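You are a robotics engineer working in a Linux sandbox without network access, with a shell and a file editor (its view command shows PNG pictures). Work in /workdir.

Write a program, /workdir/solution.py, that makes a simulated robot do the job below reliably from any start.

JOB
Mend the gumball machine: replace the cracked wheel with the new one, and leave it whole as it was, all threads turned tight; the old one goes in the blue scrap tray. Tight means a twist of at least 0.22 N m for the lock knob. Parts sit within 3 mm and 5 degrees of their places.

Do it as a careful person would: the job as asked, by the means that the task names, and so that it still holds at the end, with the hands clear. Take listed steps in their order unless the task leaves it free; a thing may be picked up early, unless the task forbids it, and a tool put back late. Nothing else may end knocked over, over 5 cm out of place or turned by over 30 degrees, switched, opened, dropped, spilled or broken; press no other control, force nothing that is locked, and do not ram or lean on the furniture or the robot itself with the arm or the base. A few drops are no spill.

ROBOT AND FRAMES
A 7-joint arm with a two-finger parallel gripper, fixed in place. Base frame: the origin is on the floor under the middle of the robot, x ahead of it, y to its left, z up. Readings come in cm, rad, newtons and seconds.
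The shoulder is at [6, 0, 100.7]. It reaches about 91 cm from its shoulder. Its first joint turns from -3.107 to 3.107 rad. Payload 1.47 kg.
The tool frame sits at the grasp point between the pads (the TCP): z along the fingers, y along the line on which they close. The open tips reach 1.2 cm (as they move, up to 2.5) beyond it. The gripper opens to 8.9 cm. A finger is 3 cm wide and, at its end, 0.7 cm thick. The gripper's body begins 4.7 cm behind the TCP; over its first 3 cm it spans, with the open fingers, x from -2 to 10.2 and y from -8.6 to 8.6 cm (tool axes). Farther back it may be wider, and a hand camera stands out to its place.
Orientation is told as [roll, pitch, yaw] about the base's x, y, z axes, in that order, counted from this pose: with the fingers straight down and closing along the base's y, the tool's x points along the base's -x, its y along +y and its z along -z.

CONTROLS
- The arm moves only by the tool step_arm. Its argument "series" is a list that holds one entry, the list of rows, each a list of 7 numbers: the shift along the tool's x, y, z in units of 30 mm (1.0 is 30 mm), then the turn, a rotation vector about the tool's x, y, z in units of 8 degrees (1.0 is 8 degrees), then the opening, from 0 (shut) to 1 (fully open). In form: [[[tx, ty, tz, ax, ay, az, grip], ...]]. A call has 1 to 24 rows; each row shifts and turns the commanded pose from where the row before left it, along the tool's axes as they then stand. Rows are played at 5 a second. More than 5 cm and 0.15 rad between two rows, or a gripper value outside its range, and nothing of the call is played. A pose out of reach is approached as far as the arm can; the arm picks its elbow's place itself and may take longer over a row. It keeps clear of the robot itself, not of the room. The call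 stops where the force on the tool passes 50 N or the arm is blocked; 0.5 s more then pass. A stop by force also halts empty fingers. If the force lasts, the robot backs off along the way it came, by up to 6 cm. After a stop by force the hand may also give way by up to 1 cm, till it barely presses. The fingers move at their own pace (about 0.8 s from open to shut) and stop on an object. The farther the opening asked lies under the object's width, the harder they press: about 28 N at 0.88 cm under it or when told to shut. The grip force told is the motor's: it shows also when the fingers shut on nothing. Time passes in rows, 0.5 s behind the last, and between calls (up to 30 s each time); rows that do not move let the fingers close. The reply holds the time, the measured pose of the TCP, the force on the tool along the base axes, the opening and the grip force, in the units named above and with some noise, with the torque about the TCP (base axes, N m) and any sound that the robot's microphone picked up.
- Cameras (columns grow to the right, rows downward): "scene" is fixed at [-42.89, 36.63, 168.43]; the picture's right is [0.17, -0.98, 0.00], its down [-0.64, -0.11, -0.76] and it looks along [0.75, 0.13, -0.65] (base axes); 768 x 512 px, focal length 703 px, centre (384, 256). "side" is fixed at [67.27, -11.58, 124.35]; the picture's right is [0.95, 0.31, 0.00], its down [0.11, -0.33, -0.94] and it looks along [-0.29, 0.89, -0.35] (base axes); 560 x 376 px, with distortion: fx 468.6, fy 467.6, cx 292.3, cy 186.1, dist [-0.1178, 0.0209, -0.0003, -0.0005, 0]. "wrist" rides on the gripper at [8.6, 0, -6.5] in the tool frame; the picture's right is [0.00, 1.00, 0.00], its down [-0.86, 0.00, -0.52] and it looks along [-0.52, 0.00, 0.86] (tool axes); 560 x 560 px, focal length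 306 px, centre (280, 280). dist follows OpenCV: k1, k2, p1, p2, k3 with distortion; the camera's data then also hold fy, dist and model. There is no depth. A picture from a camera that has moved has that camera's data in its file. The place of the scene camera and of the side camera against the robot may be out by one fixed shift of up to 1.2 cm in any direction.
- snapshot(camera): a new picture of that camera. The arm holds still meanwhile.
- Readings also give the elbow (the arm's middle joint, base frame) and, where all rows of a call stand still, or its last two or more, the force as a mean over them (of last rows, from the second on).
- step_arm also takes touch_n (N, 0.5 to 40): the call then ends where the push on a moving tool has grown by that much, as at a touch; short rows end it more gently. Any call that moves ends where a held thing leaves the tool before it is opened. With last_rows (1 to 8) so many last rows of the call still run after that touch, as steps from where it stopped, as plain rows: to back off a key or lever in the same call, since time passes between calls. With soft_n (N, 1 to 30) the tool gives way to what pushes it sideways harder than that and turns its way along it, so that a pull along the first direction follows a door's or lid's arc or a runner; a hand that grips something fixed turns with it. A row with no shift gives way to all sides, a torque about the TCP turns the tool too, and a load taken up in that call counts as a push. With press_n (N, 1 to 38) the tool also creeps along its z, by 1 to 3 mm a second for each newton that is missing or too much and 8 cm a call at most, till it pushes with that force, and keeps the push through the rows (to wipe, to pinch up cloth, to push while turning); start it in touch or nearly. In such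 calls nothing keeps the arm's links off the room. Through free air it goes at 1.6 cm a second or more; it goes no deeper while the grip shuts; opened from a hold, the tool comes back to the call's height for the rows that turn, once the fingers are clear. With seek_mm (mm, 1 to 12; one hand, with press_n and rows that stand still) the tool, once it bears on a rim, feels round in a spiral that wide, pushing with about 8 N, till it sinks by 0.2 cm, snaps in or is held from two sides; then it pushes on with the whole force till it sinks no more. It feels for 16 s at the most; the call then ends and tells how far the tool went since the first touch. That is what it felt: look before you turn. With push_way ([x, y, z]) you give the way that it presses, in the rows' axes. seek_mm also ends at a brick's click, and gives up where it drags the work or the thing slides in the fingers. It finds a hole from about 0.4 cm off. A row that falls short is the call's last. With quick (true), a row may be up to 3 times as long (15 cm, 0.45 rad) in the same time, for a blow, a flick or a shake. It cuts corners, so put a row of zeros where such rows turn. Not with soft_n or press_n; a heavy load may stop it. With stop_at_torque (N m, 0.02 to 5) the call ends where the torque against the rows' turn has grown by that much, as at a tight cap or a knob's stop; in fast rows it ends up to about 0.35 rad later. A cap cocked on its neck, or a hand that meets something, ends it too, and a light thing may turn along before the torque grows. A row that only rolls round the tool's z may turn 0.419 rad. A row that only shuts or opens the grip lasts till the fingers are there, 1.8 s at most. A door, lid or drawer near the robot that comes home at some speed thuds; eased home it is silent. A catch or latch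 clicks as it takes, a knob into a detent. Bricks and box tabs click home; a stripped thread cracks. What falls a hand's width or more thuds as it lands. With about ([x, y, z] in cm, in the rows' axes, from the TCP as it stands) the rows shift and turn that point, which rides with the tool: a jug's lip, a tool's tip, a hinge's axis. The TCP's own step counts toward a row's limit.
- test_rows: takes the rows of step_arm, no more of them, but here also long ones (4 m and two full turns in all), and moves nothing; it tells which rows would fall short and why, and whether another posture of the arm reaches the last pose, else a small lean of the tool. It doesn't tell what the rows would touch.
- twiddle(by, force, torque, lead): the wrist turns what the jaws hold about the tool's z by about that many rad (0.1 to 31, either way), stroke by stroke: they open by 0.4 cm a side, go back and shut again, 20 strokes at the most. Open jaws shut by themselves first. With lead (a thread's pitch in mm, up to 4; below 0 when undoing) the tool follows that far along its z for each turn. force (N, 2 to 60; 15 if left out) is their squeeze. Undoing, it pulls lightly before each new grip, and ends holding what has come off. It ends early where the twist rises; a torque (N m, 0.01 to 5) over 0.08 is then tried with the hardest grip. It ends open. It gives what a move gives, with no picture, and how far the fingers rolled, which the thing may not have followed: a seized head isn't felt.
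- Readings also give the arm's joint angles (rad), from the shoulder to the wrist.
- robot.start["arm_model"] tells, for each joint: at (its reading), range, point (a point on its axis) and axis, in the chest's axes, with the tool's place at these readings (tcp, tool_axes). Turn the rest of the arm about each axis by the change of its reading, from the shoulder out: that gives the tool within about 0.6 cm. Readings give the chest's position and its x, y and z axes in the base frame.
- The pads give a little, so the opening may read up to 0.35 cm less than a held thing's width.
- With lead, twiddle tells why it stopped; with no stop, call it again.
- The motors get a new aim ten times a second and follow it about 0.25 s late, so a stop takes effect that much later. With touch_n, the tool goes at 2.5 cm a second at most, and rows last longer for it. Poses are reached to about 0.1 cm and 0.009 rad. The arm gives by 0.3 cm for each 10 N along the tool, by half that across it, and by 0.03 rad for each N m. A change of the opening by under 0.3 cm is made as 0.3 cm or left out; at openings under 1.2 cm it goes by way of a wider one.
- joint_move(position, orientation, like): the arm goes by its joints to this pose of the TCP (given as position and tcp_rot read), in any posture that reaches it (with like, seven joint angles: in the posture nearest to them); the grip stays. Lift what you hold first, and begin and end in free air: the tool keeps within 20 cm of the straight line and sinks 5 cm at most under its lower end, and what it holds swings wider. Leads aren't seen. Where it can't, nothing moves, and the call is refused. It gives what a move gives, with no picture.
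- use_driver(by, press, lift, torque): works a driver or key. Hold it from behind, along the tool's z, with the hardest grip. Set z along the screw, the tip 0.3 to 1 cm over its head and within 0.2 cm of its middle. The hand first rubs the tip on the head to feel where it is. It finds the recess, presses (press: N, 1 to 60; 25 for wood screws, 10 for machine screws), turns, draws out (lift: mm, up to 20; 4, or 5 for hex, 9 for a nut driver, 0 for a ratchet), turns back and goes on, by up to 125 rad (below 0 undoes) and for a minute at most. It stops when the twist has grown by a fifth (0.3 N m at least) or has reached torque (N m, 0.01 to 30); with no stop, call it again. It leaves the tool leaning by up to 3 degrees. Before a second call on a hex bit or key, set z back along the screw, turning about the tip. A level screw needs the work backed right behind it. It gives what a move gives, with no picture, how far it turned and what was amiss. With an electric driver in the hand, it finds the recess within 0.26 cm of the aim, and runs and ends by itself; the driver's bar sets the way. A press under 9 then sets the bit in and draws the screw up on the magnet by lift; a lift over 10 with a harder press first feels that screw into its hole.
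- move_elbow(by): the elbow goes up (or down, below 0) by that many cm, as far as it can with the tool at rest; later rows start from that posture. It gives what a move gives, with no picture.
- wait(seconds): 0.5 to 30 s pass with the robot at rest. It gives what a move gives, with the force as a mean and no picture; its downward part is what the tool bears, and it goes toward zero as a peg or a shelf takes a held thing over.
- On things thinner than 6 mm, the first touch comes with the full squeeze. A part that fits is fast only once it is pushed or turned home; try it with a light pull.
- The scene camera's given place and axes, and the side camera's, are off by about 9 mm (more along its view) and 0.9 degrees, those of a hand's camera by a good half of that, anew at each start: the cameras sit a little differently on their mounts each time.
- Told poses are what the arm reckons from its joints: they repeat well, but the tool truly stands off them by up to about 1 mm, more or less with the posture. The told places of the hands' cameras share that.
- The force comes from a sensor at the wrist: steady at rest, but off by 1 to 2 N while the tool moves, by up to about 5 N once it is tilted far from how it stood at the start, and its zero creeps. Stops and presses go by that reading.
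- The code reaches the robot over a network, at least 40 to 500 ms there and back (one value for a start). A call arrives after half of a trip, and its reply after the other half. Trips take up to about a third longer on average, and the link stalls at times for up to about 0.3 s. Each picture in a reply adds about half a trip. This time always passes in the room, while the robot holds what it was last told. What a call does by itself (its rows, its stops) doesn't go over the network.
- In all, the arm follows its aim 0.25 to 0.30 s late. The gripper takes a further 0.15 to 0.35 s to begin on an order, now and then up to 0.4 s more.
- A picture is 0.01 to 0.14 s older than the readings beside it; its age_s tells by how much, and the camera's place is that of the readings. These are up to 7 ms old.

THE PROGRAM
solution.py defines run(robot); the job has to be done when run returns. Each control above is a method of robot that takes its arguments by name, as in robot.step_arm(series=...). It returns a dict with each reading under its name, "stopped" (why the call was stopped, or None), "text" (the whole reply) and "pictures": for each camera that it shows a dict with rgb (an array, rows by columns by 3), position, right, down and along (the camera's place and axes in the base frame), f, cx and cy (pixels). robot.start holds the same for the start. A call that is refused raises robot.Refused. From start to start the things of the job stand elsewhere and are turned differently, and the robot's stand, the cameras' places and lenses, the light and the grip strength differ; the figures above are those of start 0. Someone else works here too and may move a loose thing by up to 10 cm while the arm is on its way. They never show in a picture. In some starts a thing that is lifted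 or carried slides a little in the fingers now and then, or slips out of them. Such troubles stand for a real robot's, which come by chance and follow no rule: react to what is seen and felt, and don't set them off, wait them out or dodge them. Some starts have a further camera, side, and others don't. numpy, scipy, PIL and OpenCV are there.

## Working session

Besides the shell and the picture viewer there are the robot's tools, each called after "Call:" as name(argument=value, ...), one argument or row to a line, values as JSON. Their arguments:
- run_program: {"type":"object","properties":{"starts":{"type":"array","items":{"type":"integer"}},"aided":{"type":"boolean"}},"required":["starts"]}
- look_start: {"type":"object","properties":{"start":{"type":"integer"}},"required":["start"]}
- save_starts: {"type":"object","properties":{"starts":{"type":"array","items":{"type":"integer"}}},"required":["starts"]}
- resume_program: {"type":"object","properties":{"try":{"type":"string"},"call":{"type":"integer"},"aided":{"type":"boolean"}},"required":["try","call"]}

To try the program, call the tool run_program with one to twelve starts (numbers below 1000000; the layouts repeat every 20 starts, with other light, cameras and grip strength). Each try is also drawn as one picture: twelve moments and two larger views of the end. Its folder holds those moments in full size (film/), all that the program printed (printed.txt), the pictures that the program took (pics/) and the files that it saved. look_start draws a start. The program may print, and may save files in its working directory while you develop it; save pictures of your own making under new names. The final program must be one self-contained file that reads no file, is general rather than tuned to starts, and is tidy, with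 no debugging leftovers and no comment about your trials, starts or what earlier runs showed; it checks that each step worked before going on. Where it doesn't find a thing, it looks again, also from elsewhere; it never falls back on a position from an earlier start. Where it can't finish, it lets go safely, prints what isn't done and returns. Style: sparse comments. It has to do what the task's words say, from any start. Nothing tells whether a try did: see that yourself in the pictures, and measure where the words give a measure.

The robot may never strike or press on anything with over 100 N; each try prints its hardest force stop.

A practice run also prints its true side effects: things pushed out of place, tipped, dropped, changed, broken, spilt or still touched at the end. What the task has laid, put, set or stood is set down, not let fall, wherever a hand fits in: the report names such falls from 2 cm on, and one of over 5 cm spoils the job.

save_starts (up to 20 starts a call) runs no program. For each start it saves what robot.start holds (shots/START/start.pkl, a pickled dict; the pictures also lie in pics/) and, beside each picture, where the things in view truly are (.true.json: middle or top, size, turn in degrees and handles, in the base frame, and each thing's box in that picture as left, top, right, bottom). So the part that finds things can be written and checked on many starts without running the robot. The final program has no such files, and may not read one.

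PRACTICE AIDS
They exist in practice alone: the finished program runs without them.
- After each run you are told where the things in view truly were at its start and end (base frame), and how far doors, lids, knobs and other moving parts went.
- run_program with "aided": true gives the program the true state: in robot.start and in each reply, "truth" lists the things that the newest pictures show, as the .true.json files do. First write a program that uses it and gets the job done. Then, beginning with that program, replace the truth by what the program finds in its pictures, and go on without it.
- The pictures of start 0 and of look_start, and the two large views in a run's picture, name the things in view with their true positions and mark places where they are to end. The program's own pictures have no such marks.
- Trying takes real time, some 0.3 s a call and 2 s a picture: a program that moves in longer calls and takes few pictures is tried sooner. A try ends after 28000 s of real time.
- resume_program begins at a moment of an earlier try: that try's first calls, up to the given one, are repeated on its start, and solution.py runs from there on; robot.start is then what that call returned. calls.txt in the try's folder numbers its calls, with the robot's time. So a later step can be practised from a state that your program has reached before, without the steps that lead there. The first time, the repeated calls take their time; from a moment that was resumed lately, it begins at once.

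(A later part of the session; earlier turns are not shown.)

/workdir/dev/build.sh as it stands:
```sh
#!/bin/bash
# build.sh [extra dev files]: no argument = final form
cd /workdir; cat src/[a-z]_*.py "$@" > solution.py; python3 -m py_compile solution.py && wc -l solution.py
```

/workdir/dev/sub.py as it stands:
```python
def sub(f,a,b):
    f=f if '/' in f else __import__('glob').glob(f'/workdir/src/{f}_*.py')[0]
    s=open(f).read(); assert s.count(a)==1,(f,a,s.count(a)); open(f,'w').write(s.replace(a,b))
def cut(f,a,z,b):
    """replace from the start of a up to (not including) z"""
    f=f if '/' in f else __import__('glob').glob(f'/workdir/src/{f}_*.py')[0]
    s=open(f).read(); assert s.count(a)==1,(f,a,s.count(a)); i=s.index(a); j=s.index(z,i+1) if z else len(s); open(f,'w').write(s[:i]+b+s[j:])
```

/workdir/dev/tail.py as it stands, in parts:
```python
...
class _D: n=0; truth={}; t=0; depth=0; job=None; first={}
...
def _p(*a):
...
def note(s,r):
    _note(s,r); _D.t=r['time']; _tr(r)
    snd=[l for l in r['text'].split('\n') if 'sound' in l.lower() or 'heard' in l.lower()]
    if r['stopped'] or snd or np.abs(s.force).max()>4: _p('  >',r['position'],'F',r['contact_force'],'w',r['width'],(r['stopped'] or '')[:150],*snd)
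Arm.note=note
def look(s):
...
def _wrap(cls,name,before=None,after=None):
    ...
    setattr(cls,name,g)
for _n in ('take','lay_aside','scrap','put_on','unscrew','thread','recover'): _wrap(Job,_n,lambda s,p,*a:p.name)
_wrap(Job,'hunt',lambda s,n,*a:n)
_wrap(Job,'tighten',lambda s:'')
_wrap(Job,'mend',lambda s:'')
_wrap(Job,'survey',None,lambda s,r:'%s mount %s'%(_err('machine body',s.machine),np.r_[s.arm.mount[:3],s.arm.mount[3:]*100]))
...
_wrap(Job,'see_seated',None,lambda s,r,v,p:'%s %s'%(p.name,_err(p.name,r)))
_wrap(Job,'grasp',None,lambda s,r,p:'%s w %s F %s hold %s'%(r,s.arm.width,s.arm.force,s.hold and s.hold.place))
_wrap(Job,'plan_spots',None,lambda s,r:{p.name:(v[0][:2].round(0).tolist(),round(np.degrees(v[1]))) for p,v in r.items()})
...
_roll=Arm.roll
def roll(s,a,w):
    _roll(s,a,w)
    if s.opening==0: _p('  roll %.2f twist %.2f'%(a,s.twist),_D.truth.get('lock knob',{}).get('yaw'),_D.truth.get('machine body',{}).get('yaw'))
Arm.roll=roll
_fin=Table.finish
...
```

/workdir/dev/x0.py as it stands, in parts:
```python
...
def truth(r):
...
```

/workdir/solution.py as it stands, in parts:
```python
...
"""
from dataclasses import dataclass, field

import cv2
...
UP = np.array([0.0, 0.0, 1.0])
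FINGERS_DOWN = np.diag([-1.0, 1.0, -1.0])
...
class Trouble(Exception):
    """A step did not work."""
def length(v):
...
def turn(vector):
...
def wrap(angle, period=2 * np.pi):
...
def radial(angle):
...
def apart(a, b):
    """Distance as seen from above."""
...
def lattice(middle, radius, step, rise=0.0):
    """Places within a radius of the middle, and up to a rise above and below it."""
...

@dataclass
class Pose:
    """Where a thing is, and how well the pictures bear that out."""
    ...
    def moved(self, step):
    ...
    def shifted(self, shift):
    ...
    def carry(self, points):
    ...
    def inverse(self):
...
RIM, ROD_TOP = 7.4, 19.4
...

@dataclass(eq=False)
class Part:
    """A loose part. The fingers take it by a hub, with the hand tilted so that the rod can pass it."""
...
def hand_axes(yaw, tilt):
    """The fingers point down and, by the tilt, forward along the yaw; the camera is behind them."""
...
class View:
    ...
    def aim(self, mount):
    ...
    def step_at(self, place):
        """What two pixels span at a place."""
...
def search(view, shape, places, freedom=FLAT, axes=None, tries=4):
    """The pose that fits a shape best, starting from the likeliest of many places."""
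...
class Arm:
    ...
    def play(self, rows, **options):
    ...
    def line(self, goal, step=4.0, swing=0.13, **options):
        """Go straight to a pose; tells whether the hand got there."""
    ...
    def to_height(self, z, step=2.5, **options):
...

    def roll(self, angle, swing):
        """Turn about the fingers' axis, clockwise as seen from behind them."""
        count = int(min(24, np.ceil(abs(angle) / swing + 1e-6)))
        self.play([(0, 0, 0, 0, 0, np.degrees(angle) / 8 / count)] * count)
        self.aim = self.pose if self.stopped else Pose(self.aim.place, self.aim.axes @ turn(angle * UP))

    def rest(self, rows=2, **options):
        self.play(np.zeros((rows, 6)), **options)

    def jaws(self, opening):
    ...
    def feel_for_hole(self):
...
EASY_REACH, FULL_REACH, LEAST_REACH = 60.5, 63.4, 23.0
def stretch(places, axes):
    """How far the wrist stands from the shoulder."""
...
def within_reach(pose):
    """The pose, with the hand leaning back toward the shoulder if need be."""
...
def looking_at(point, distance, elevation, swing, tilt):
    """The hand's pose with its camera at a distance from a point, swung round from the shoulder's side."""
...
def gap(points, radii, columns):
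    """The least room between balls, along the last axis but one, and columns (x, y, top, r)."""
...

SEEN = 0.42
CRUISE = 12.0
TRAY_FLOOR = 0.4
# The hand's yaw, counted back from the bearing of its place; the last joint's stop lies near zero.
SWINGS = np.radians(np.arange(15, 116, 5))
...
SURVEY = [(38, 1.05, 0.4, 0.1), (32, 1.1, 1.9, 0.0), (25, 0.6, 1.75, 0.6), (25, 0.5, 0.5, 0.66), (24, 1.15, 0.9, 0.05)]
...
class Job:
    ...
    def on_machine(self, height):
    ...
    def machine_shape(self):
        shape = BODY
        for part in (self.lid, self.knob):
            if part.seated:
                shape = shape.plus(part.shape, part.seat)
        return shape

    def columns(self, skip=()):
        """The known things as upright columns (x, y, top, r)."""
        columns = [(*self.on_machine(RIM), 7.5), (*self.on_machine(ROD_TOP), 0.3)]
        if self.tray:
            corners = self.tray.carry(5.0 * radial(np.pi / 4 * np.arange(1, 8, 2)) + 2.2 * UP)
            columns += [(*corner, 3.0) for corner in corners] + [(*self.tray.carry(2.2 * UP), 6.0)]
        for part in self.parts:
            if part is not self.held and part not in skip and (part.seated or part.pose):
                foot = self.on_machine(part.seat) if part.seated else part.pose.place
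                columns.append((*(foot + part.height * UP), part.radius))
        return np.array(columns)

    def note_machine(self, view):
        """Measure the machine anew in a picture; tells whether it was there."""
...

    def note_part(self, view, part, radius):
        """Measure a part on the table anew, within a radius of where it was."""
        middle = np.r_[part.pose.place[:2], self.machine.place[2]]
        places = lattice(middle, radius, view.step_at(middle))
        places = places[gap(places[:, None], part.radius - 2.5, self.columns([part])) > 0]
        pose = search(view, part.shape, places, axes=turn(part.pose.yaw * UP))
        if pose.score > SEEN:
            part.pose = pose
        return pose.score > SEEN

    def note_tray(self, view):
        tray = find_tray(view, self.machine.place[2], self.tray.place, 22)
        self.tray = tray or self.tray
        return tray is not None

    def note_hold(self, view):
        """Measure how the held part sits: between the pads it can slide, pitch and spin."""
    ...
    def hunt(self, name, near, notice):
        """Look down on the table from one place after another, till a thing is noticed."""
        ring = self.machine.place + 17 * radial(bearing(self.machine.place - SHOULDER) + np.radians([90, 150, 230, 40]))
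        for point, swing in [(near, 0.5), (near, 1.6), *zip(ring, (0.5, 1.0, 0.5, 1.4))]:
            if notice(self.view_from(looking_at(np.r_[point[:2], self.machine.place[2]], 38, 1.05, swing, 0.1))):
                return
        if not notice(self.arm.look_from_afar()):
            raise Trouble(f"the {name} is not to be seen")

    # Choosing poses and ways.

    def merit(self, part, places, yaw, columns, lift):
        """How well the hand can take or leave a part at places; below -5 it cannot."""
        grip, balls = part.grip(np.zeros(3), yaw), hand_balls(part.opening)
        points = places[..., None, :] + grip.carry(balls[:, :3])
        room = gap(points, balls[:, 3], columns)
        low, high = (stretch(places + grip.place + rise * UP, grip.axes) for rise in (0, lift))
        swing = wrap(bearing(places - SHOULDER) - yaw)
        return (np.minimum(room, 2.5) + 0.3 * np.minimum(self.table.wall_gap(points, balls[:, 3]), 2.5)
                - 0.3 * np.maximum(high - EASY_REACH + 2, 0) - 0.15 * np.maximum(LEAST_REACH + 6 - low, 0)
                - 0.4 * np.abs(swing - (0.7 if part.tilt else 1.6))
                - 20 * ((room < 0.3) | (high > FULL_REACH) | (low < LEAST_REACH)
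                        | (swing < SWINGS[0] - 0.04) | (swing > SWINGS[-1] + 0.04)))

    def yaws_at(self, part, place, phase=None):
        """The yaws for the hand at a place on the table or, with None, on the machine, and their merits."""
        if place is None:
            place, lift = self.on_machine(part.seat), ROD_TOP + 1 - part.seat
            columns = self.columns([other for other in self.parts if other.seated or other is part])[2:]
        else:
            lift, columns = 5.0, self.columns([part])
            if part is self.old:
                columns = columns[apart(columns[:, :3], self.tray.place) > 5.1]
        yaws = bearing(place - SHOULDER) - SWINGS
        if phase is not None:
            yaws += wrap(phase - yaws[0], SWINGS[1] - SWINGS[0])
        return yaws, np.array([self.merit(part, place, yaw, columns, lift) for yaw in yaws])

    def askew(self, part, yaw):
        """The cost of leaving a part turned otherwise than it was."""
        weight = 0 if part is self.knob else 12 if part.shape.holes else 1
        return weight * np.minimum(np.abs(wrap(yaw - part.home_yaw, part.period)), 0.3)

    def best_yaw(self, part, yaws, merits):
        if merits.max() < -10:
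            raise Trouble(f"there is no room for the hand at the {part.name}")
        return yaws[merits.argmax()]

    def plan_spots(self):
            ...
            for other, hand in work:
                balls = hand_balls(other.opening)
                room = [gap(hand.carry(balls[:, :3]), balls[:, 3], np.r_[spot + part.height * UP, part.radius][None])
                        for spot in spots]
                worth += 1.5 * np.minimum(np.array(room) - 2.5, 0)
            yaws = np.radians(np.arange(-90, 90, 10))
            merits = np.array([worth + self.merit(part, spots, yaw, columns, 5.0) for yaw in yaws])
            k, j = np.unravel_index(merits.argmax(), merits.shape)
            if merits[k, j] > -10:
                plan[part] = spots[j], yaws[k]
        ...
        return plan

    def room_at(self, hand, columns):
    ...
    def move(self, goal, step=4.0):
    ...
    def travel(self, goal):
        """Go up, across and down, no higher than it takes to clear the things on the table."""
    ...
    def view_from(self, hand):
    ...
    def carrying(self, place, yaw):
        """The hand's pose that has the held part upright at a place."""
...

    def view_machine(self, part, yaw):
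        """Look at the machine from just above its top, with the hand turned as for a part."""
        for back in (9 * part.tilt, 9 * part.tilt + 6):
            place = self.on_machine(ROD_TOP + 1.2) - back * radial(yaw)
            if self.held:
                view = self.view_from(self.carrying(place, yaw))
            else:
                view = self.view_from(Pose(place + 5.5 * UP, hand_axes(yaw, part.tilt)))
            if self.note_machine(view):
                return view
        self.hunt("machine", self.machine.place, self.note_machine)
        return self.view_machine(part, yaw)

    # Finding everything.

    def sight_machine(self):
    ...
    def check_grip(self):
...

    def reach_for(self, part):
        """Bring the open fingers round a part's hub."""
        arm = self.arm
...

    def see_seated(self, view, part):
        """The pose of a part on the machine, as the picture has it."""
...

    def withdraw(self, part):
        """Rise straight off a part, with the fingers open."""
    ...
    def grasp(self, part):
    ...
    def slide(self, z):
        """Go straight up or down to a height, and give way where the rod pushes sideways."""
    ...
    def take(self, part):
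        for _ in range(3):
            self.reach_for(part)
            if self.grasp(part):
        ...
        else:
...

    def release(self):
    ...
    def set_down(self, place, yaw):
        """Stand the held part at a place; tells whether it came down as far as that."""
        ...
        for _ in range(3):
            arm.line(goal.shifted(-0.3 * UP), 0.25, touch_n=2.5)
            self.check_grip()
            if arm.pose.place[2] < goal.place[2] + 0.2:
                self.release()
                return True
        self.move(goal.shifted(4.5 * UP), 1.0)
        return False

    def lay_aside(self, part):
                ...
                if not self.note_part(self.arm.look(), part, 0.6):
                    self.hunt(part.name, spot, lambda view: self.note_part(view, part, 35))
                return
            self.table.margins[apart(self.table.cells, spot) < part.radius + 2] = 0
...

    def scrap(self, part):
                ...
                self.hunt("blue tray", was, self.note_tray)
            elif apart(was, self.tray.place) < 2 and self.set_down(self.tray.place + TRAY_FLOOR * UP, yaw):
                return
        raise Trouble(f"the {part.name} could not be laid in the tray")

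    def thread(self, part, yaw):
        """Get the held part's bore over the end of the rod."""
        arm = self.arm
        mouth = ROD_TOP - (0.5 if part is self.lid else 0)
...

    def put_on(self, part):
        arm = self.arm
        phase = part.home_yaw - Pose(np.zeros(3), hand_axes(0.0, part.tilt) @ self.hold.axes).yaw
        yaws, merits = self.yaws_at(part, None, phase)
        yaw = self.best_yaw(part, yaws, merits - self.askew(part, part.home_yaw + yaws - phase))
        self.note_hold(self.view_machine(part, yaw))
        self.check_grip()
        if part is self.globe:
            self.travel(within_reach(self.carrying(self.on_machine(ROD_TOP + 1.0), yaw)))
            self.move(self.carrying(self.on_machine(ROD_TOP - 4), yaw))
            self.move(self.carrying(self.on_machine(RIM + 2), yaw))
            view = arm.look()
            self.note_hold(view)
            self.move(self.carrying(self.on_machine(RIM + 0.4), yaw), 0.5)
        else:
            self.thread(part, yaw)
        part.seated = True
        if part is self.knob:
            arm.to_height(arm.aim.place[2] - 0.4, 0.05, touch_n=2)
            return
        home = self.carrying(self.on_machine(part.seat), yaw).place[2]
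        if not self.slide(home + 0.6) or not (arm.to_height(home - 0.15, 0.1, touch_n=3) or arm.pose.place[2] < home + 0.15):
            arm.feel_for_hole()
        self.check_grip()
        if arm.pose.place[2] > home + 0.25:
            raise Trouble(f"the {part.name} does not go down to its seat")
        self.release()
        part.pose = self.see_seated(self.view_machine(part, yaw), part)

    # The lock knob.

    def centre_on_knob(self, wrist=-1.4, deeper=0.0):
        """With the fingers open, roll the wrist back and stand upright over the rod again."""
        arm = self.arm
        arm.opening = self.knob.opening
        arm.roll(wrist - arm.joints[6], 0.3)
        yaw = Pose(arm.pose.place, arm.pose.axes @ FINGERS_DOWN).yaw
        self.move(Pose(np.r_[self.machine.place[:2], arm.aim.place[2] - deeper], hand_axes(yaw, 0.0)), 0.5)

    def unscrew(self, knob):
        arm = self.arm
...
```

```bash
cd /workdir && cat > /tmp/e1.py <<'EOF'
import sys; sys.path.insert(0,'dev')
from sub import *
cut('d','    def roll(self, angle, swing):','    def rest(','''    def roll(self, angle, swing=0.4, **options):
        """Turn about the fingers' axis, clockwise as seen from behind them; tells how far the wrist went."""
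        count, start = int(min(24, np.ceil(abs(angle) / swing + 1e-6))), self.joints[6]
        self.play([(0, 0, 0, 0, 0, np.degrees(angle) / 8 / count)] * count, **options)
        self.aim = self.pose
        return self.joints[6] - start

    def wind(self, wrist):
        self.roll(wrist - self.joints[6])

''')
sub('f','''SEEN = 0.42
CRUISE = 12.0
TRAY_FLOOR = 0.4
''','''SEEN = 0.38
CRUISE = 12.0
TRAY_FLOOR = 0.4
# The knob's thread: its lead per rad, its length in rad, and the twists (N m) asked for and aimed at.
LEAD, THREAD, TIGHT, SNUG = 0.1 / (2 * np.pi), 12 * np.pi, 0.22, 0.33
# The wrist's angles at the ends of a stroke and at rest.
STROKE, WRIST_AT_REST = 2.3, -1.6
''')
cut('f','    def note_part(self','    def note_tray','''    def in_tray(self, places):
        return (np.abs(self.tray.inverse().carry(places)[..., :2]) < 5).all(-1)

    def note_part(self, view, part, radius):
        """Measure a loose part anew, within a radius of where it was."""
        middle = np.r_[part.pose.place[:2], self.machine.place[2]]
        places = lattice(middle, radius, view.step_at(middle))
        places[:, 2] += TRAY_FLOOR * self.in_tray(places)
        places = places[gap(places[:, None], part.radius - 2.5, self.columns([part, self.tray])) > 0]
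        pose = search(view, part.shape, places, axes=turn(part.pose.yaw * UP))
        if pose.score > SEEN:
            part.pose = pose
        return pose.score > SEEN

    def has_moved(self, part):
        was = part.pose.place
        return self.note_part(self.arm.look(), part, 3.0) and apart(was, part.pose.place) > 0.3

''')
sub('f','''        if self.tray:
            corners''','''        if self.tray and not any(thing is self.tray for thing in skip):
            corners''')
sub('a','''@dataclass
class Pose:''','''@dataclass(eq=False)
class Pose:''')
sub('f','if self.tray and not any(thing is self.tray for thing in skip):','if self.tray and self.tray not in skip:')
sub('f','''        return (np.minimum(room, 2.5) + 0.3''','''        return (np.minimum(room, 2.5) + 0.3''')
sub('f','"""How well the hand can take or leave a part at places; below -5 it cannot."""','"""How well the hand can take or leave a part at places; below HOPELESS it cannot."""')
sub('f','- 20 * ((room < 0.3)','+ 2 * HOPELESS * ((room < 0.3)')
sub('f','''((room < 0.3) | (high > FULL_REACH) | (low < LEAST_REACH)
                        | (swing''','''((room < 0.3) | (high > FULL_REACH) | (low < LEAST_REACH)
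                                  | (swing''')
sub('f','if merits.max() < -10:','if merits.max() < HOPELESS:')
sub('f','if merits[k, j] > -10:','if merits[k, j] > HOPELESS:')
sub('f','SEEN = 0.38\n','SEEN, HOPELESS = 0.38, -25\n')
sub('f','''            lift, columns = 5.0, self.columns([part])
            if part is self.old:
                columns = columns[apart(columns[:, :3], self.tray.place) > 5.1]
''','''            lift, columns = 5.0, self.columns([part, self.tray] if self.in_tray(place) else [part])
''')
sub('f','''        weight = 0 if part is self.knob else 12 if part.shape.holes else 1
        return weight * np.minimum(np.abs(wrap(yaw - part.home_yaw, part.period)), 0.3)''','''        weight = 0 if part is self.knob else 40 if part.shape.holes else 1
        return weight * np.minimum(np.abs(wrap(yaw - part.home_yaw, part.period)), 0.3)''')
cut('f','    def view_machine(self','    # Finding everything','''    def view_machine(self, part, yaw):
        """Look at the machine from just above its top, with the hand turned as for a part."""
        for attempt in range(6):
            if attempt in (2, 4):
                self.hunt("machine", self.machine.place, self.note_machine)
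            place = self.on_machine(ROD_TOP + 1.2) - (9 * part.tilt + 6 * (attempt % 2)) * radial(yaw)
            if self.held:
                view = self.view_from(self.carrying(place, yaw))
            else:
                view = self.view_from(Pose(place + 5.5 * UP, hand_axes(yaw, part.tilt)))
            if self.note_machine(view):
                return view
        raise Trouble("the machine could not be measured")

''')
cut('f','    def reach_for(self','    def see_seated','''    def hover_at_machine(self, part):
        """Measure a seated part and stand over it; tells the yaw to take it with."""
        yaw = self.best_yaw(part, *self.yaws_at(part, None))
        view, first = self.view_machine(part, yaw), part.pose is None
        part.pose = Pose(self.on_machine(part.seat), np.eye(3) if first else turn(part.pose.yaw * UP))
        if part.shape.holes:
            part.pose.axes = self.see_seated(view, part).axes
        if first:
            part.home_yaw = part.pose.yaw
        if part is not self.knob:
            self.travel(within_reach(part.grip(self.on_machine(ROD_TOP + 5 - part.hold[1]), yaw)))
        return yaw

    def hover_at_table(self, part):
        """Measure a loose part and stand over it; tells the yaw to take it with, or None if it has moved."""
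        yaws, merits = self.yaws_at(part, part.pose.place)
        if part is not self.old:
            ends, end_merits = self.yaws_at(part, None)
            merits += (end_merits - self.askew(part, part.pose.yaw + ends - yaws[:, None])).max(1)
        yaw, was = self.best_yaw(part, yaws, merits), part.pose.place
        view = self.view_from(part.grip(was + max(CRUISE - part.hold[1] + 3, 4) * UP - 6 * part.tilt * radial(yaw), yaw))
        if not (self.note_part(view, part, 1.0) or self.note_part(view, part, 13)):
            self.hunt_part(part)
        elif apart(was, part.pose.place) < 1.5:
            self.travel(within_reach(part.grip(part.pose.place + 4.5 * UP, yaw)))
            if self.note_part(self.arm.look(), part, 0.6):
                return yaw
        return None

    def reach_for(self, part):
        """Bring the open fingers round a part's hub."""
        arm = self.arm
        arm.opening = part.opening
        for _ in range(6):
            yaw = self.hover_at_machine(part) if part.seated else self.hover_at_table(part)
            if yaw is None:
                continue
            grip = part.grip(part.pose.place, yaw)
            above = grip.shifted(min(2.0, FULL_REACH - stretch(grip.place, grip.axes) + 1) * UP)
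            if (arm.line(above, 0.5, touch_n=8) and arm.line(grip, 0.5, touch_n=5)
                    and (part.seated or not self.has_moved(part))):
                return
            self.withdraw(part)
        raise Trouble(f"the fingers did not get round the {part.name}")

''')
sub('f','''    # Choosing poses and ways.
''','''    def hunt_part(self, part):
        self.hunt(part.name, part.pose.place, lambda view: self.note_part(view, part, 35))

    # Choosing poses and ways.
''')
sub('f','''        if part.seated:
            part.home_yaw = part.pose.yaw
            if not self.slide''','''        if part.seated:
            if not self.slide''')
sub('f','''            arm.line(goal.shifted(-0.3 * UP), 0.25, touch_n=2.5)
            self.check_grip()
            if arm.pose.place[2] < goal.place[2] + 0.2:
                self.release()
                return True
''','''            arm.line(goal.shifted(-1.0 * UP), 0.25, touch_n=2.5)
            self.check_grip()
            if arm.pose.place[2] < goal.place[2] + 0.2 + 0.2 * attempt:
                self.release()
                return True
''')
sub('f','''        for _ in range(3):
            arm.line(goal.shifted(-1.0''','''        for attempt in range(3):
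            arm.line(goal.shifted(-1.0''')
sub('f','''                    self.hunt(part.name, spot, lambda view: self.note_part(view, part, 35))
''','''                    self.hunt_part(part)
''')
sub('f','''self.set_down(self.tray.place + TRAY_FLOOR * UP, yaw):
                return
''','''self.set_down(self.tray.place + TRAY_FLOOR * UP, yaw):
                if not self.note_part(self.arm.look(), part, 1.0):
                    self.hunt_part(part)
                if self.in_tray(part.pose.place):
                    return
                self.take(part)
''')
cut('f','    def put_on(self',None,'''    def put_on(self, part):
        arm = self.arm
        phase = part.home_yaw - Pose(np.zeros(3), hand_axes(0.0, part.tilt) @ self.hold.axes).yaw
        yaws, merits = self.yaws_at(part, None, phase)
        yaw = self.best_yaw(part, yaws, merits - self.askew(part, part.home_yaw + yaws - phase))
        self.note_hold(self.view_machine(part, yaw))
        self.check_grip()
        if part is self.globe:
            self.travel(within_reach(self.carrying(self.on_machine(ROD_TOP + 1.0), yaw)))
            self.move(self.carrying(self.on_machine(ROD_TOP - 4), yaw))
            self.move(self.carrying(self.on_machine(RIM + 2), yaw))
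            self.note_hold(arm.look())
            self.move(self.carrying(self.on_machine(RIM + 0.9), yaw), 0.5)
        else:
            self.thread(part, yaw)
        part.seated = True
        home = self.carrying(self.on_machine(part.seat), yaw).place[2]
        if self.slide(home + 0.9):
            arm.to_height(home - 0.6, 0.1, touch_n=3)
        if arm.pose.place[2] > home + 0.15:
            arm.feel_for_hole()
        self.check_grip()
        self.release()

    def sits_well(self, part):
        view = self.view_machine(part, self.best_yaw(part, *self.yaws_at(part, None)))
        seen = self.see_seated(view, part)
        if part.shape.holes:
            part.pose = seen
            if abs(wrap(seen.yaw - part.home_yaw, part.period)) > np.radians(3.5):
                return False
        return seen.score > 0.7 * SEEN and length(seen.place - self.on_machine(part.seat)) < 0.3

    # The lock knob.

    def grip_knob(self, wrist, left, hold):
        """Grip the knob anew at a wrist angle, with so many rad of thread left; tells the unloaded readings."""
        arm, knob = self.arm, self.knob
        self.loose_knob(wrist)
        knob.pose = Pose(self.on_machine(knob.seat + LEAD * np.clip(left, 0, THREAD)))
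        yaw = Pose(arm.pose.place, arm.pose.axes @ FINGERS_DOWN).yaw
        self.move(Pose(knob.pose.place + hold * UP, hand_axes(yaw, 0.0)), 0.5)
        free, slack = arm.force, arm.twist
        if not self.grasp(knob):
            raise Trouble("the lock knob could not be gripped")
        self.give_way(free)
        return free, slack

    def loose_knob(self, wrist):
        self.held = None
        self.arm.jaws(self.knob.opening)
        self.arm.wind(wrist)

    def give_way(self, free):
        """The rod stands where it pushes the hand to."""
        push = (self.arm.force - free) * (1, 1, 0)
        if length(push) > 1.5:
            shift = np.clip(0.012 * push, -0.1, 0.1)
            self.machine.place = self.machine.place + shift
            self.arm.line(self.arm.aim.shifted(shift))

    def unscrew(self, knob):
        arm, left = self.arm, 0.0
        self.reach_for(knob)
        for _ in range(14):
            free, _ = self.grip_knob(STROKE, left, knob.hold[1])
            low = arm.pose.place[2]
            left -= arm.roll(-2 * STROKE, press_n=3, push_way=[0, 0, -1])
            if arm.pose.place[2] > low + 0.2 and (arm.pose.place[2] > low + 1.5 or arm.to_height(low + 1.6, 0.2, touch_n=4)):
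                knob.seated = False
                arm.wind(WRIST_AT_REST)
                return self.check_grip()
            self.give_way(free)
        raise Trouble("the lock knob does not come off")

    def start_thread(self, knob):
        """Turn the knob onto the rod till it withstands a pull; tells how far it has gone."""
        arm = self.arm
        yaw = self.best_yaw(knob, *self.yaws_at(knob, None))
        for _ in range(4):
            self.note_hold(self.view_machine(knob, yaw))
            self.thread(knob, yaw)
            turned = arm.roll(2.0, 0.2, press_n=3)
            self.check_grip()
            if not arm.to_height(arm.aim.place[2] + 2.0, 0.1, touch_n=6):
                self.check_grip()
                knob.seated = True
                return turned
            arm.wind(WRIST_AT_REST)
        raise Trouble("the lock knob does not catch its thread")

    def screw_on(self, knob):
        arm, left = self.arm, THREAD - self.start_thread(knob)
        for _ in range(14):
            free, _ = self.grip_knob(-STROKE, left, knob.hold[1])
            left -= arm.roll(2 * STROKE, press_n=3, stop_at_torque=0.15)
            if left < (3 if arm.stopped else -3):
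                return
            self.give_way(free)
        raise Trouble("the lock knob does not run down its thread")

    def tighten(self):
        """Turn on in small steps, with the knob deep between the pads, and measure the twist."""
        arm, twists = self.arm, []
        for stroke in range(8):
            free, slack = self.grip_knob(-STROKE + 0.7 * (stroke % 3), 0.0, 1.9)
            for _ in range(10):
                arm.roll(0.08)
                twists.append(arm.twist - slack)
                self.give_way(free)
            if sum(twist > SNUG for twist in twists) >= 4:
                break
        self.loose_knob(WRIST_AT_REST)
        self.withdraw(self.knob)
        if max(twists) < TIGHT + 0.03:
            raise Trouble(f"the lock knob took only {max(twists):.2f} N m")

    # The whole job.

    def recover(self, part):
        """Find a part that has slipped: on the rod, or where it fell."""
        part.seated = apart(part.pose.place, self.machine.place) < 1.5 and part.pose.place[2] < self.on_machine(ROD_TOP)[2]
        self.arm.jaws(part.opening)
        self.withdraw(part)
        self.arm.wind(WRIST_AT_REST)
        if not part.seated:
            self.hunt_part(part)

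    def shift(self, part, leave):
        for _ in range(5):
            try:
                self.unscrew(part) if part is self.knob and part.seated else self.take(part)
                return leave(part)
            except Slipped as trouble:
                print(trouble)
                self.recover(part)
        raise Trouble(f"the {part.name} keeps slipping")

    def refit(self, part):
        for _ in range(3):
            self.shift(part, self.put_on)
            if self.sits_well(part):
                return
        raise Trouble(f"the {part.name} does not sit as it should")

    def swap_wheels(self):
        self.shift(self.old, self.scrap)
        self.new.home_yaw = self.old.home_yaw

    def inspect(self):
        if not self.note_machine(self.view_from(looking_at(self.on_machine(9), *SURVEY[0]))):
            self.hunt("machine", self.machine.place, self.note_machine)

    def steps(self):
        return [("find the machine, the tray and the new wheel", self.survey),
                *[(f"take the {part.name} off", partial(self.shift, part, self.lay_aside)) for part in self.parts[:4]],
                ("lay the cracked wheel in the tray", self.swap_wheels),
                *[(f"fit the {part.name}", partial(self.refit, part))
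                  for part in (self.new, self.baffle, self.globe, self.lid)],
                ("screw the lock knob on", partial(self.shift, self.knob, self.screw_on)),
                ("tighten the lock knob", self.tighten),
                ("look the machine over", self.inspect)]

    def let_go(self):
        """Put down whatever is held, and take the hand clear."""
        arm, part = self.arm, self.held
        with suppress(Trouble, self.robot.Refused):
            if part and not part.seated and apart(arm.pose.carry(self.hold.place), self.machine.place) < 1.5:
                self.slide(arm.pose.place[2] + 2.0)
            if part and not part.seated:
                self.lay_aside(part)
        with suppress(Trouble, self.robot.Refused):
            if self.held:
                arm.to_height(self.machine.place[2], 0.5, touch_n=4)
                self.release()
            elif self.machine and self.room_at(arm.pose, self.columns()) < 3:
                arm.to_height(self.on_machine(ROD_TOP + 6)[2], 0.5, touch_n=8)


def run(robot):
    job = Job(robot)
    steps = job.steps()
    for done, (_, step) in enumerate(steps):
        try:
            step()
        except (Trouble, robot.Refused) as trouble:
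            job.let_go()
            print(f"Stopped: {trouble}. Not done: {'; '.join(name for name, _ in steps[done:])}.")
            return
    print("The machine is mended.")
''')
sub('a','''from dataclasses import dataclass, field
''','''from contextlib import suppress
from dataclasses import dataclass, field
from functools import partial
''')
# dev logging
sub('/workdir/dev/tail.py','''def roll(s,a,w):
    _roll(s,a,w)
    if s.opening==0: _p('  roll %.2f twist %.2f'%(a,s.twist),_D.truth.get('lock knob',{}).get('yaw'),_D.truth.get('machine body',{}).get('yaw'))
''','''def roll(s,a,*w,**k):
    r=_roll(s,a,*w,**k)
    kn=_D.truth.get('lock knob',{}); m=_D.truth.get('machine body',{})
    if s.opening==0: _p('  roll %.2f T %.2f'%(r,s.twist),'z',s.pose.place[2],'F',s.force,'k',kn.get('yaw'),kn.get('foot_top_z',[0])[0],'m',m.get('yaw'),m.get('tilt') or '')
    return r
''')
sub('/workdir/dev/tail.py',"'unscrew','thread','recover')","'unscrew','thread','recover','screw_on')")
sub('/workdir/dev/tail.py',"_wrap(Job,'mend',lambda s:'')","_wrap(Job,'let_go',lambda s:'')\n_wrap(Job,'sits_well',None,lambda s,r,p:r)")
sub('/workdir/dev/tail.py',"    if r['stopped'] or snd or np.abs(s.force).max()>4:","    _D.g=max(getattr(_D,'g',0),r['gripper_force'])\n    if r['stopped'] or snd or np.abs(s.force).max()>4.5:")
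sub('/workdir/dev/tail.py',"'%s w %s F %s hold %s'%(r,s.arm.width,s.arm.force,s.hold and s.hold.place)","'%s w %s F %s hold %s g %s'%(r,s.arm.width,s.arm.force,s.hold and s.hold.place,_D.g)")
EOF
python3 /tmp/e1.py && cat > dev/k7.py <<'EOF'

_steps=Job.steps
def steps(s):
    t=_steps(s); return t[:2]+t[-3:]
Job.steps=steps
EOF
dev/build.sh dev/tail.py dev/k7.py; python3 -m pyflakes solution.py 2>/dev/null | head
```

```text
1402 solution.py
```

Call:
run_program(
  starts=[0,4,8,9,10,11,14,19],
  aided=true,
)

```text
start 0: the program ran to its end; ended at 404 s after 303 calls; force stops 0; side effects: none; picture: runs/031_start0/film.png
truly, at the start (base frame, cm): new wheel middle [38.5, 60.1, 75.0], turned -144.0 degrees; baffle plate middle [49.5, 50.2, 81.5], turned -45.0 degrees; clear globe middle [49.5, 50.2, 85.9], turned -45.0 degrees; globe lid middle [49.5, 50.2, 91.3], turned -45.0 degrees; lock knob middle [49.5, 50.2, 93.4], turned -45.0 degrees; cracked wheel middle [49.5, 50.2, 79.6], turned -45.0 degrees; blue scrap tray top [28.8, 71.4, 74.4], turned -28.0 degrees; drawer lock key middle [44.9, 0.8, 82.8], turned to 0.0 degrees (shut 0.0, open 90.0); minus key middle [66.3, -4.3, 92.7], slid to -0.0 (shut 0.0, open 0.3); coin middle [53.7, -1.7, 82.1], turned 81.0 degrees; void key middle [65.1, -5.5, 92.7], slid to -0.0 (shut 0.0, open 0.3); coin middle [48.2, -3.6, 82.1], turned -58.0 degrees; number 0 key middle [62.5, -8.2, 92.7], slid to -0.0 (shut 0.0, open 0.3); escape key middle [67.6, -5.6, 93.1], slid to -0.0 (shut 0.0, open 0.3); coin middle [49.3, -4.3, 82.3], turned -117.0 degrees; refund key middle [66.4, -6.8, 93.1], slid to -0.0 (shut 0.0, open 0.3)
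truly, at the end (base frame, cm): new wheel middle [38.5, 60.1, 75.0], turned -144.0 degrees; baffle plate middle [49.5, 50.1, 81.5], turned -46.0 degrees; clear globe middle [49.5, 50.1, 85.9], turned -46.0 degrees; globe lid middle [49.5, 50.2, 91.3], turned -47.0 degrees; lock knob middle [49.5, 50.2, 93.4], turned 13.0 degrees; cracked wheel middle [49.5, 50.2, 79.6], turned -46.0 degrees; blue scrap tray top [28.8, 71.4, 74.4], turned -28.0 degrees; machine body middle [49.1, 49.8, 83.7], turned -46.0 degrees
truly, parts that move: drawer lock key turns from 0 (shut) to 90 (open) degrees: 0 at the start, 0 to 0 on the way, 0 at the end; minus key slides from 0 (shut) to 3 (open) mm: -0 at the start, -0 to -0 on the way, -0 at the end; void key slides from 0 (shut) to 3 (open) mm: -0 at the start, -0 to -0 on the way, -0 at the end; number 0 key slides from 0 (shut) to 3 (open) mm: -0 at the start, -0 to -0 on the way, -0 at the end; escape key slides from 0 (shut) to 3 (open) mm: -0 at the start, -0 to -0 on the way, -0 at the end; refund key slides from 0 (shut) to 3 (open) mm: -0 at the start, -0 to -0 on the way, -0 at the end
The machine is mended.

start 4: the program ran to its end; ended at 475 s after 290 calls; force stops 0; side effects: none; picture: runs/031_start4/film.png
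truly, at the start (base frame, cm): new wheel middle [40.0, 61.2, 75.0], turned 146.0 degrees; baffle plate middle [49.5, 50.2, 81.5], turned -45.0 degrees; clear globe middle [49.5, 50.2, 85.9], turned -45.0 degrees; globe lid middle [49.5, 50.2, 91.3], turned -45.0 degrees; lock knob middle [49.5, 50.2, 93.4], turned -45.0 degrees; cracked wheel middle [49.5, 50.2, 79.6], turned -45.0 degrees; blue scrap tray top [31.1, 75.9, 74.4], turned -20.0 degrees
truly, at the end (base frame, cm): new wheel middle [40.0, 61.2, 75.0], turned 146.0 degrees; baffle plate middle [49.5, 50.3, 81.5], turned -46.0 degrees; clear globe middle [49.5, 50.3, 85.9], turned -46.0 degrees; globe lid middle [49.5, 50.3, 91.3], turned -46.0 degrees; lock knob middle [49.5, 50.3, 93.4], turned 15.0 degrees; cracked wheel middle [49.5, 50.2, 79.6], turned -46.0 degrees; blue scrap tray top [31.1, 75.9, 74.4], turned -20.0 degrees; machine body middle [49.1, 49.9, 83.7], turned -46.0 degrees
The machine is mended.

start 8: the program ran to its end; ended at 454 s after 291 calls; force stops 0; side effects: none; picture: runs/031_start8/film.png
truly, at the start (base frame, cm): new wheel middle [46.4, 42.3, 75.0], turned -47.0 degrees; baffle plate middle [49.5, 29.0, 81.5], turned -45.0 degrees; clear globe middle [49.5, 29.0, 85.9], turned -45.0 degrees; globe lid middle [49.5, 29.0, 91.3], turned -45.0 degrees; lock knob middle [49.5, 29.0, 93.4], turned -45.0 degrees; cracked wheel middle [49.5, 29.0, 79.6], turned -45.0 degrees; blue scrap tray top [33.1, 53.0, 74.4], turned -22.0 degrees; drawer lock key middle [44.9, -20.4, 82.8], turned to 0.0 degrees (shut 0.0, open 90.0)
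truly, at the end (base frame, cm): new wheel middle [46.4, 42.3, 75.0], turned -47.0 degrees; baffle plate middle [49.5, 29.0, 81.5], turned -45.0 degrees; clear globe middle [49.5, 29.0, 85.9], turned -45.0 degrees; globe lid middle [49.5, 29.0, 91.3], turned -45.0 degrees; lock knob middle [49.5, 29.0, 93.4], turned 30.0 degrees; cracked wheel middle [49.5, 29.0, 79.6], turned -45.0 degrees; blue scrap tray top [33.1, 53.0, 74.4], turned -22.0 degrees; machine body middle [49.1, 28.6, 83.7], turned -45.0 degrees; blue scrap tray middle [33.1, 53.0, 75.1], turned -22.0 degrees
truly, parts that move: drawer lock key turns from 0 (shut) to 90 (open) degrees: 0 at the start, 0 to 0 on the way, 0 at the end
The machine is mended.

start 9: the program ran to its end; ended at 447 s after 313 calls; force stops 0; side effects: none; picture: runs/031_start9/film.png
truly, at the start (base frame, cm): new wheel middle [35.2, 58.6, 75.0], turned -72.0 degrees; baffle plate middle [46.0, 46.7, 81.5], turned -45.0 degrees; clear globe middle [46.0, 46.7, 85.9], turned -45.0 degrees; globe lid middle [46.0, 46.7, 91.3], turned -45.0 degrees; lock knob middle [46.0, 46.7, 93.4], turned -45.0 degrees; cracked wheel middle [46.0, 46.7, 79.6], turned -45.0 degrees; blue scrap tray top [19.5, 66.5, 74.4], turned -48.0 degrees; machine body middle [45.6, 46.3, 83.7], turned -45.0 degrees
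truly, at the end (base frame, cm): new wheel middle [35.2, 58.6, 75.0], turned -72.0 degrees; baffle plate middle [45.9, 46.7, 81.5], turned -46.0 degrees; clear globe middle [45.9, 46.7, 85.9], turned -45.0 degrees; globe lid middle [45.9, 46.7, 91.3], turned -45.0 degrees; lock knob middle [45.9, 46.7, 93.4], turned 45.0 degrees; cracked wheel middle [45.9, 46.7, 79.6], turned -46.0 degrees; blue scrap tray top [19.5, 66.5, 74.4], turned -48.0 degrees; machine body middle [45.6, 46.3, 83.7], turned -46.0 degrees; gumball machine leaflet middle [61.4, 75.6, 87.3], turned -35.0 degrees; blue scrap tray middle [19.5, 66.5, 75.1], turned -48.0 degrees
truly, parts that move: void key slides from 0 (shut) to 3 (open) mm: -0 at the start, -0 to -0 on the way, -0 at the end
Stopped: the lock knob took only 0.24 N m. Not done: tighten the lock knob; look the machine over.

start 10: the program ran to its end; ended at 424 s after 318 calls; force stops 0; side effects: none; picture: runs/031_start10/film.png
truly, at the start (base frame, cm): new wheel middle [36.3, 62.8, 75.0], turned -57.0 degrees; baffle plate middle [46.0, 53.7, 81.5], turned -45.0 degrees; clear globe middle [46.0, 53.7, 85.9], turned -45.0 degrees; globe lid middle [46.0, 53.7, 91.3], turned -45.0 degrees; lock knob middle [46.0, 53.7, 93.4], turned -45.0 degrees; cracked wheel middle [46.0, 53.7, 79.6], turned -45.0 degrees; blue scrap tray top [29.6, 77.8, 74.4], turned -52.0 degrees; machine body middle [45.6, 53.4, 83.7], turned -45.0 degrees
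truly, at the end (base frame, cm): new wheel middle [36.3, 62.8, 75.0], turned -57.0 degrees; baffle plate middle [46.1, 53.7, 81.5], turned -56.0 degrees; clear globe middle [46.1, 53.7, 85.9], turned -56.0 degrees; globe lid middle [46.1, 53.7, 91.3], turned -56.0 degrees; lock knob middle [46.0, 53.7, 93.4], turned -5.0 degrees; cracked wheel middle [46.0, 53.7, 79.6], turned -56.0 degrees; blue scrap tray top [29.6, 77.8, 74.4], turned -52.0 degrees; machine body middle [45.6, 53.4, 83.7], turned -56.0 degrees
The machine is mended.

start 11: the program ran to its end; ended at 398 s after 299 calls; force stops 0; side effects: none; picture: runs/031_start11/film.png
truly, at the start (base frame, cm): new wheel middle [18.7, 43.1, 75.0], turned -180.0 degrees; baffle plate middle [38.9, 32.5, 81.5], turned -45.0 degrees; clear globe middle [38.9, 32.5, 85.9], turned -45.0 degrees; globe lid middle [38.9, 32.5, 91.3], turned -45.0 degrees; lock knob middle [38.9, 32.5, 93.4], turned -45.0 degrees; cracked wheel middle [38.9, 32.5, 79.6], turned -45.0 degrees; blue scrap tray top [26.7, 54.4, 74.4], turned -48.0 degrees; minus key middle [55.7, -22.0, 92.7], slid to -0.0 (shut 0.0, open 0.3); void key middle [54.5, -23.2, 92.7], slid to -0.0 (shut 0.0, open 0.3); escape key middle [57.0, -23.3, 93.1], slid to -0.0 (shut 0.0, open 0.3); refund key middle [55.8, -24.5, 93.1], slid to -0.0 (shut 0.0, open 0.3)
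truly, at the end (base frame, cm): new wheel middle [18.7, 43.1, 75.0], turned -180.0 degrees; baffle plate middle [38.9, 32.6, 81.5], turned -46.0 degrees; clear globe middle [38.9, 32.6, 85.9], turned -46.0 degrees; globe lid middle [38.9, 32.6, 91.3], turned -46.0 degrees; lock knob middle [38.9, 32.5, 93.4], turned 45.0 degrees; cracked wheel middle [38.9, 32.5, 79.6], turned -46.0 degrees; blue scrap tray top [26.7, 54.4, 74.4], turned -48.0 degrees; machine body middle [38.5, 32.2, 83.7], turned -46.0 degrees; blue scrap tray middle [26.7, 54.4, 75.1], turned -48.0 degrees; gumball machine leaflet middle [52.1, 62.1, 87.3], turned -41.0 degrees
truly, parts that move: minus key slides from 0 (shut) to 3 (open) mm: -0 at the start, -0 to -0 on the way, -0 at the end; void key slides from 0 (shut) to 3 (open) mm: -0 at the start, -0 to -0 on the way, -0 at the end; escape key slides from 0 (shut) to 3 (open) mm: -0 at the start, -0 to -0 on the way, -0 at the end; refund key slides from 0 (shut) to 3 (open) mm: -0 at the start, -0 to -0 on the way, -0 at the end; drawer lock key turns from 0 (shut) to 90 (open) degrees: 0 at the start, 0 to 0 on the way, 0 at the end
Stopped: the lock knob took only 0.24 N m. Not done: tighten the lock knob; look the machine over.

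start 14: the program ran to its end; ended at 429 s after 316 calls; force stops 0; side effects: none; picture: runs/031_start14/film.png
truly, at the start (base frame, cm): new wheel middle [27.0, 45.4, 75.0], turned 114.0 degrees; baffle plate middle [35.3, 36.1, 81.5], turned -45.0 degrees; clear globe middle [35.3, 36.1, 85.9], turned -45.0 degrees; globe lid middle [35.3, 36.1, 91.3], turned -45.0 degrees; lock knob middle [35.3, 36.1, 93.4], turned -45.0 degrees; cracked wheel middle [35.3, 36.1, 79.6], turned -45.0 degrees; blue scrap tray top [15.7, 62.1, 74.4], turned -55.0 degrees
truly, at the end (base frame, cm): new wheel middle [27.0, 45.4, 75.0], turned 114.0 degrees; baffle plate middle [35.4, 36.1, 81.5], turned -46.0 degrees; clear globe middle [35.4, 36.1, 85.9], turned -46.0 degrees; globe lid middle [35.4, 36.1, 91.3], turned -46.0 degrees; lock knob middle [35.4, 36.1, 93.4], turned 23.0 degrees; cracked wheel middle [35.4, 36.1, 79.6], turned -46.0 degrees; blue scrap tray top [15.7, 62.1, 74.4], turned -55.0 degrees; machine body middle [35.0, 35.7, 83.7], turned -46.0 degrees
The machine is mended.

start 19: the program ran to its end; ended at 418 s after 318 calls; force stops 0; side effects: none; picture: runs/031_start19/film.png
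truly, at the start (base frame, cm): new wheel middle [39.2, 38.7, 75.0], turned 51.0 degrees; baffle plate middle [53.0, 32.5, 81.5], turned -45.0 degrees; clear globe middle [53.0, 32.5, 85.9], turned -45.0 degrees; globe lid middle [53.0, 32.5, 91.3], turned -45.0 degrees; lock knob middle [53.0, 32.5, 93.4], turned -45.0 degrees; cracked wheel middle [53.0, 32.5, 79.6], turned -45.0 degrees; blue scrap tray top [34.8, 57.6, 74.4], turned -68.0 degrees; drawer lock key middle [48.4, -16.9, 82.8], turned to 0.0 degrees (shut 0.0, open 90.0); coin middle [52.9, -21.9, 82.3], turned -117.0 degrees; coin middle [50.1, -24.8, 82.3], turned 45.0 degrees; coin middle [53.6, -23.1, 82.1], turned -81.0 degrees; coin middle [51.6, -25.1, 82.1], turned 151.0 degrees; coin middle [57.3, -19.4, 82.1], turned 81.0 degrees; coin middle [54.6, -23.9, 82.3], turned -62.0 degrees; coin middle [55.4, -24.9, 82.1], turned -121.0 degrees; coin middle [53.4, -26.9, 82.1], turned 174.0 degrees
truly, at the end (base frame, cm): new wheel middle [39.2, 38.7, 75.0], turned 51.0 degrees; baffle plate middle [53.0, 32.5, 81.5], turned -46.0 degrees; clear globe middle [53.0, 32.5, 85.9], turned -46.0 degrees; globe lid middle [53.0, 32.5, 91.3], turned -46.0 degrees; lock knob middle [53.0, 32.5, 93.4], turned 29.0 degrees; cracked wheel middle [53.0, 32.5, 79.6], turned -46.0 degrees; blue scrap tray top [34.8, 57.6, 74.4], turned -68.0 degrees; machine body middle [52.6, 32.1, 83.7], turned -46.0 degrees
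truly, parts that move: drawer lock key turns from 0 (shut) to 90 (open) degrees: 0 at the start, 0 to 0 on the way, 0 at the end; minus key slides from 0 (shut) to 3 (open) mm: -0 at the start, -0 to -0 on the way, -0 at the end; void key slides from 0 (shut) to 3 (open) mm: -0 at the start, -0 to -0 on the way, -0 at the end
The machine is mended.
```

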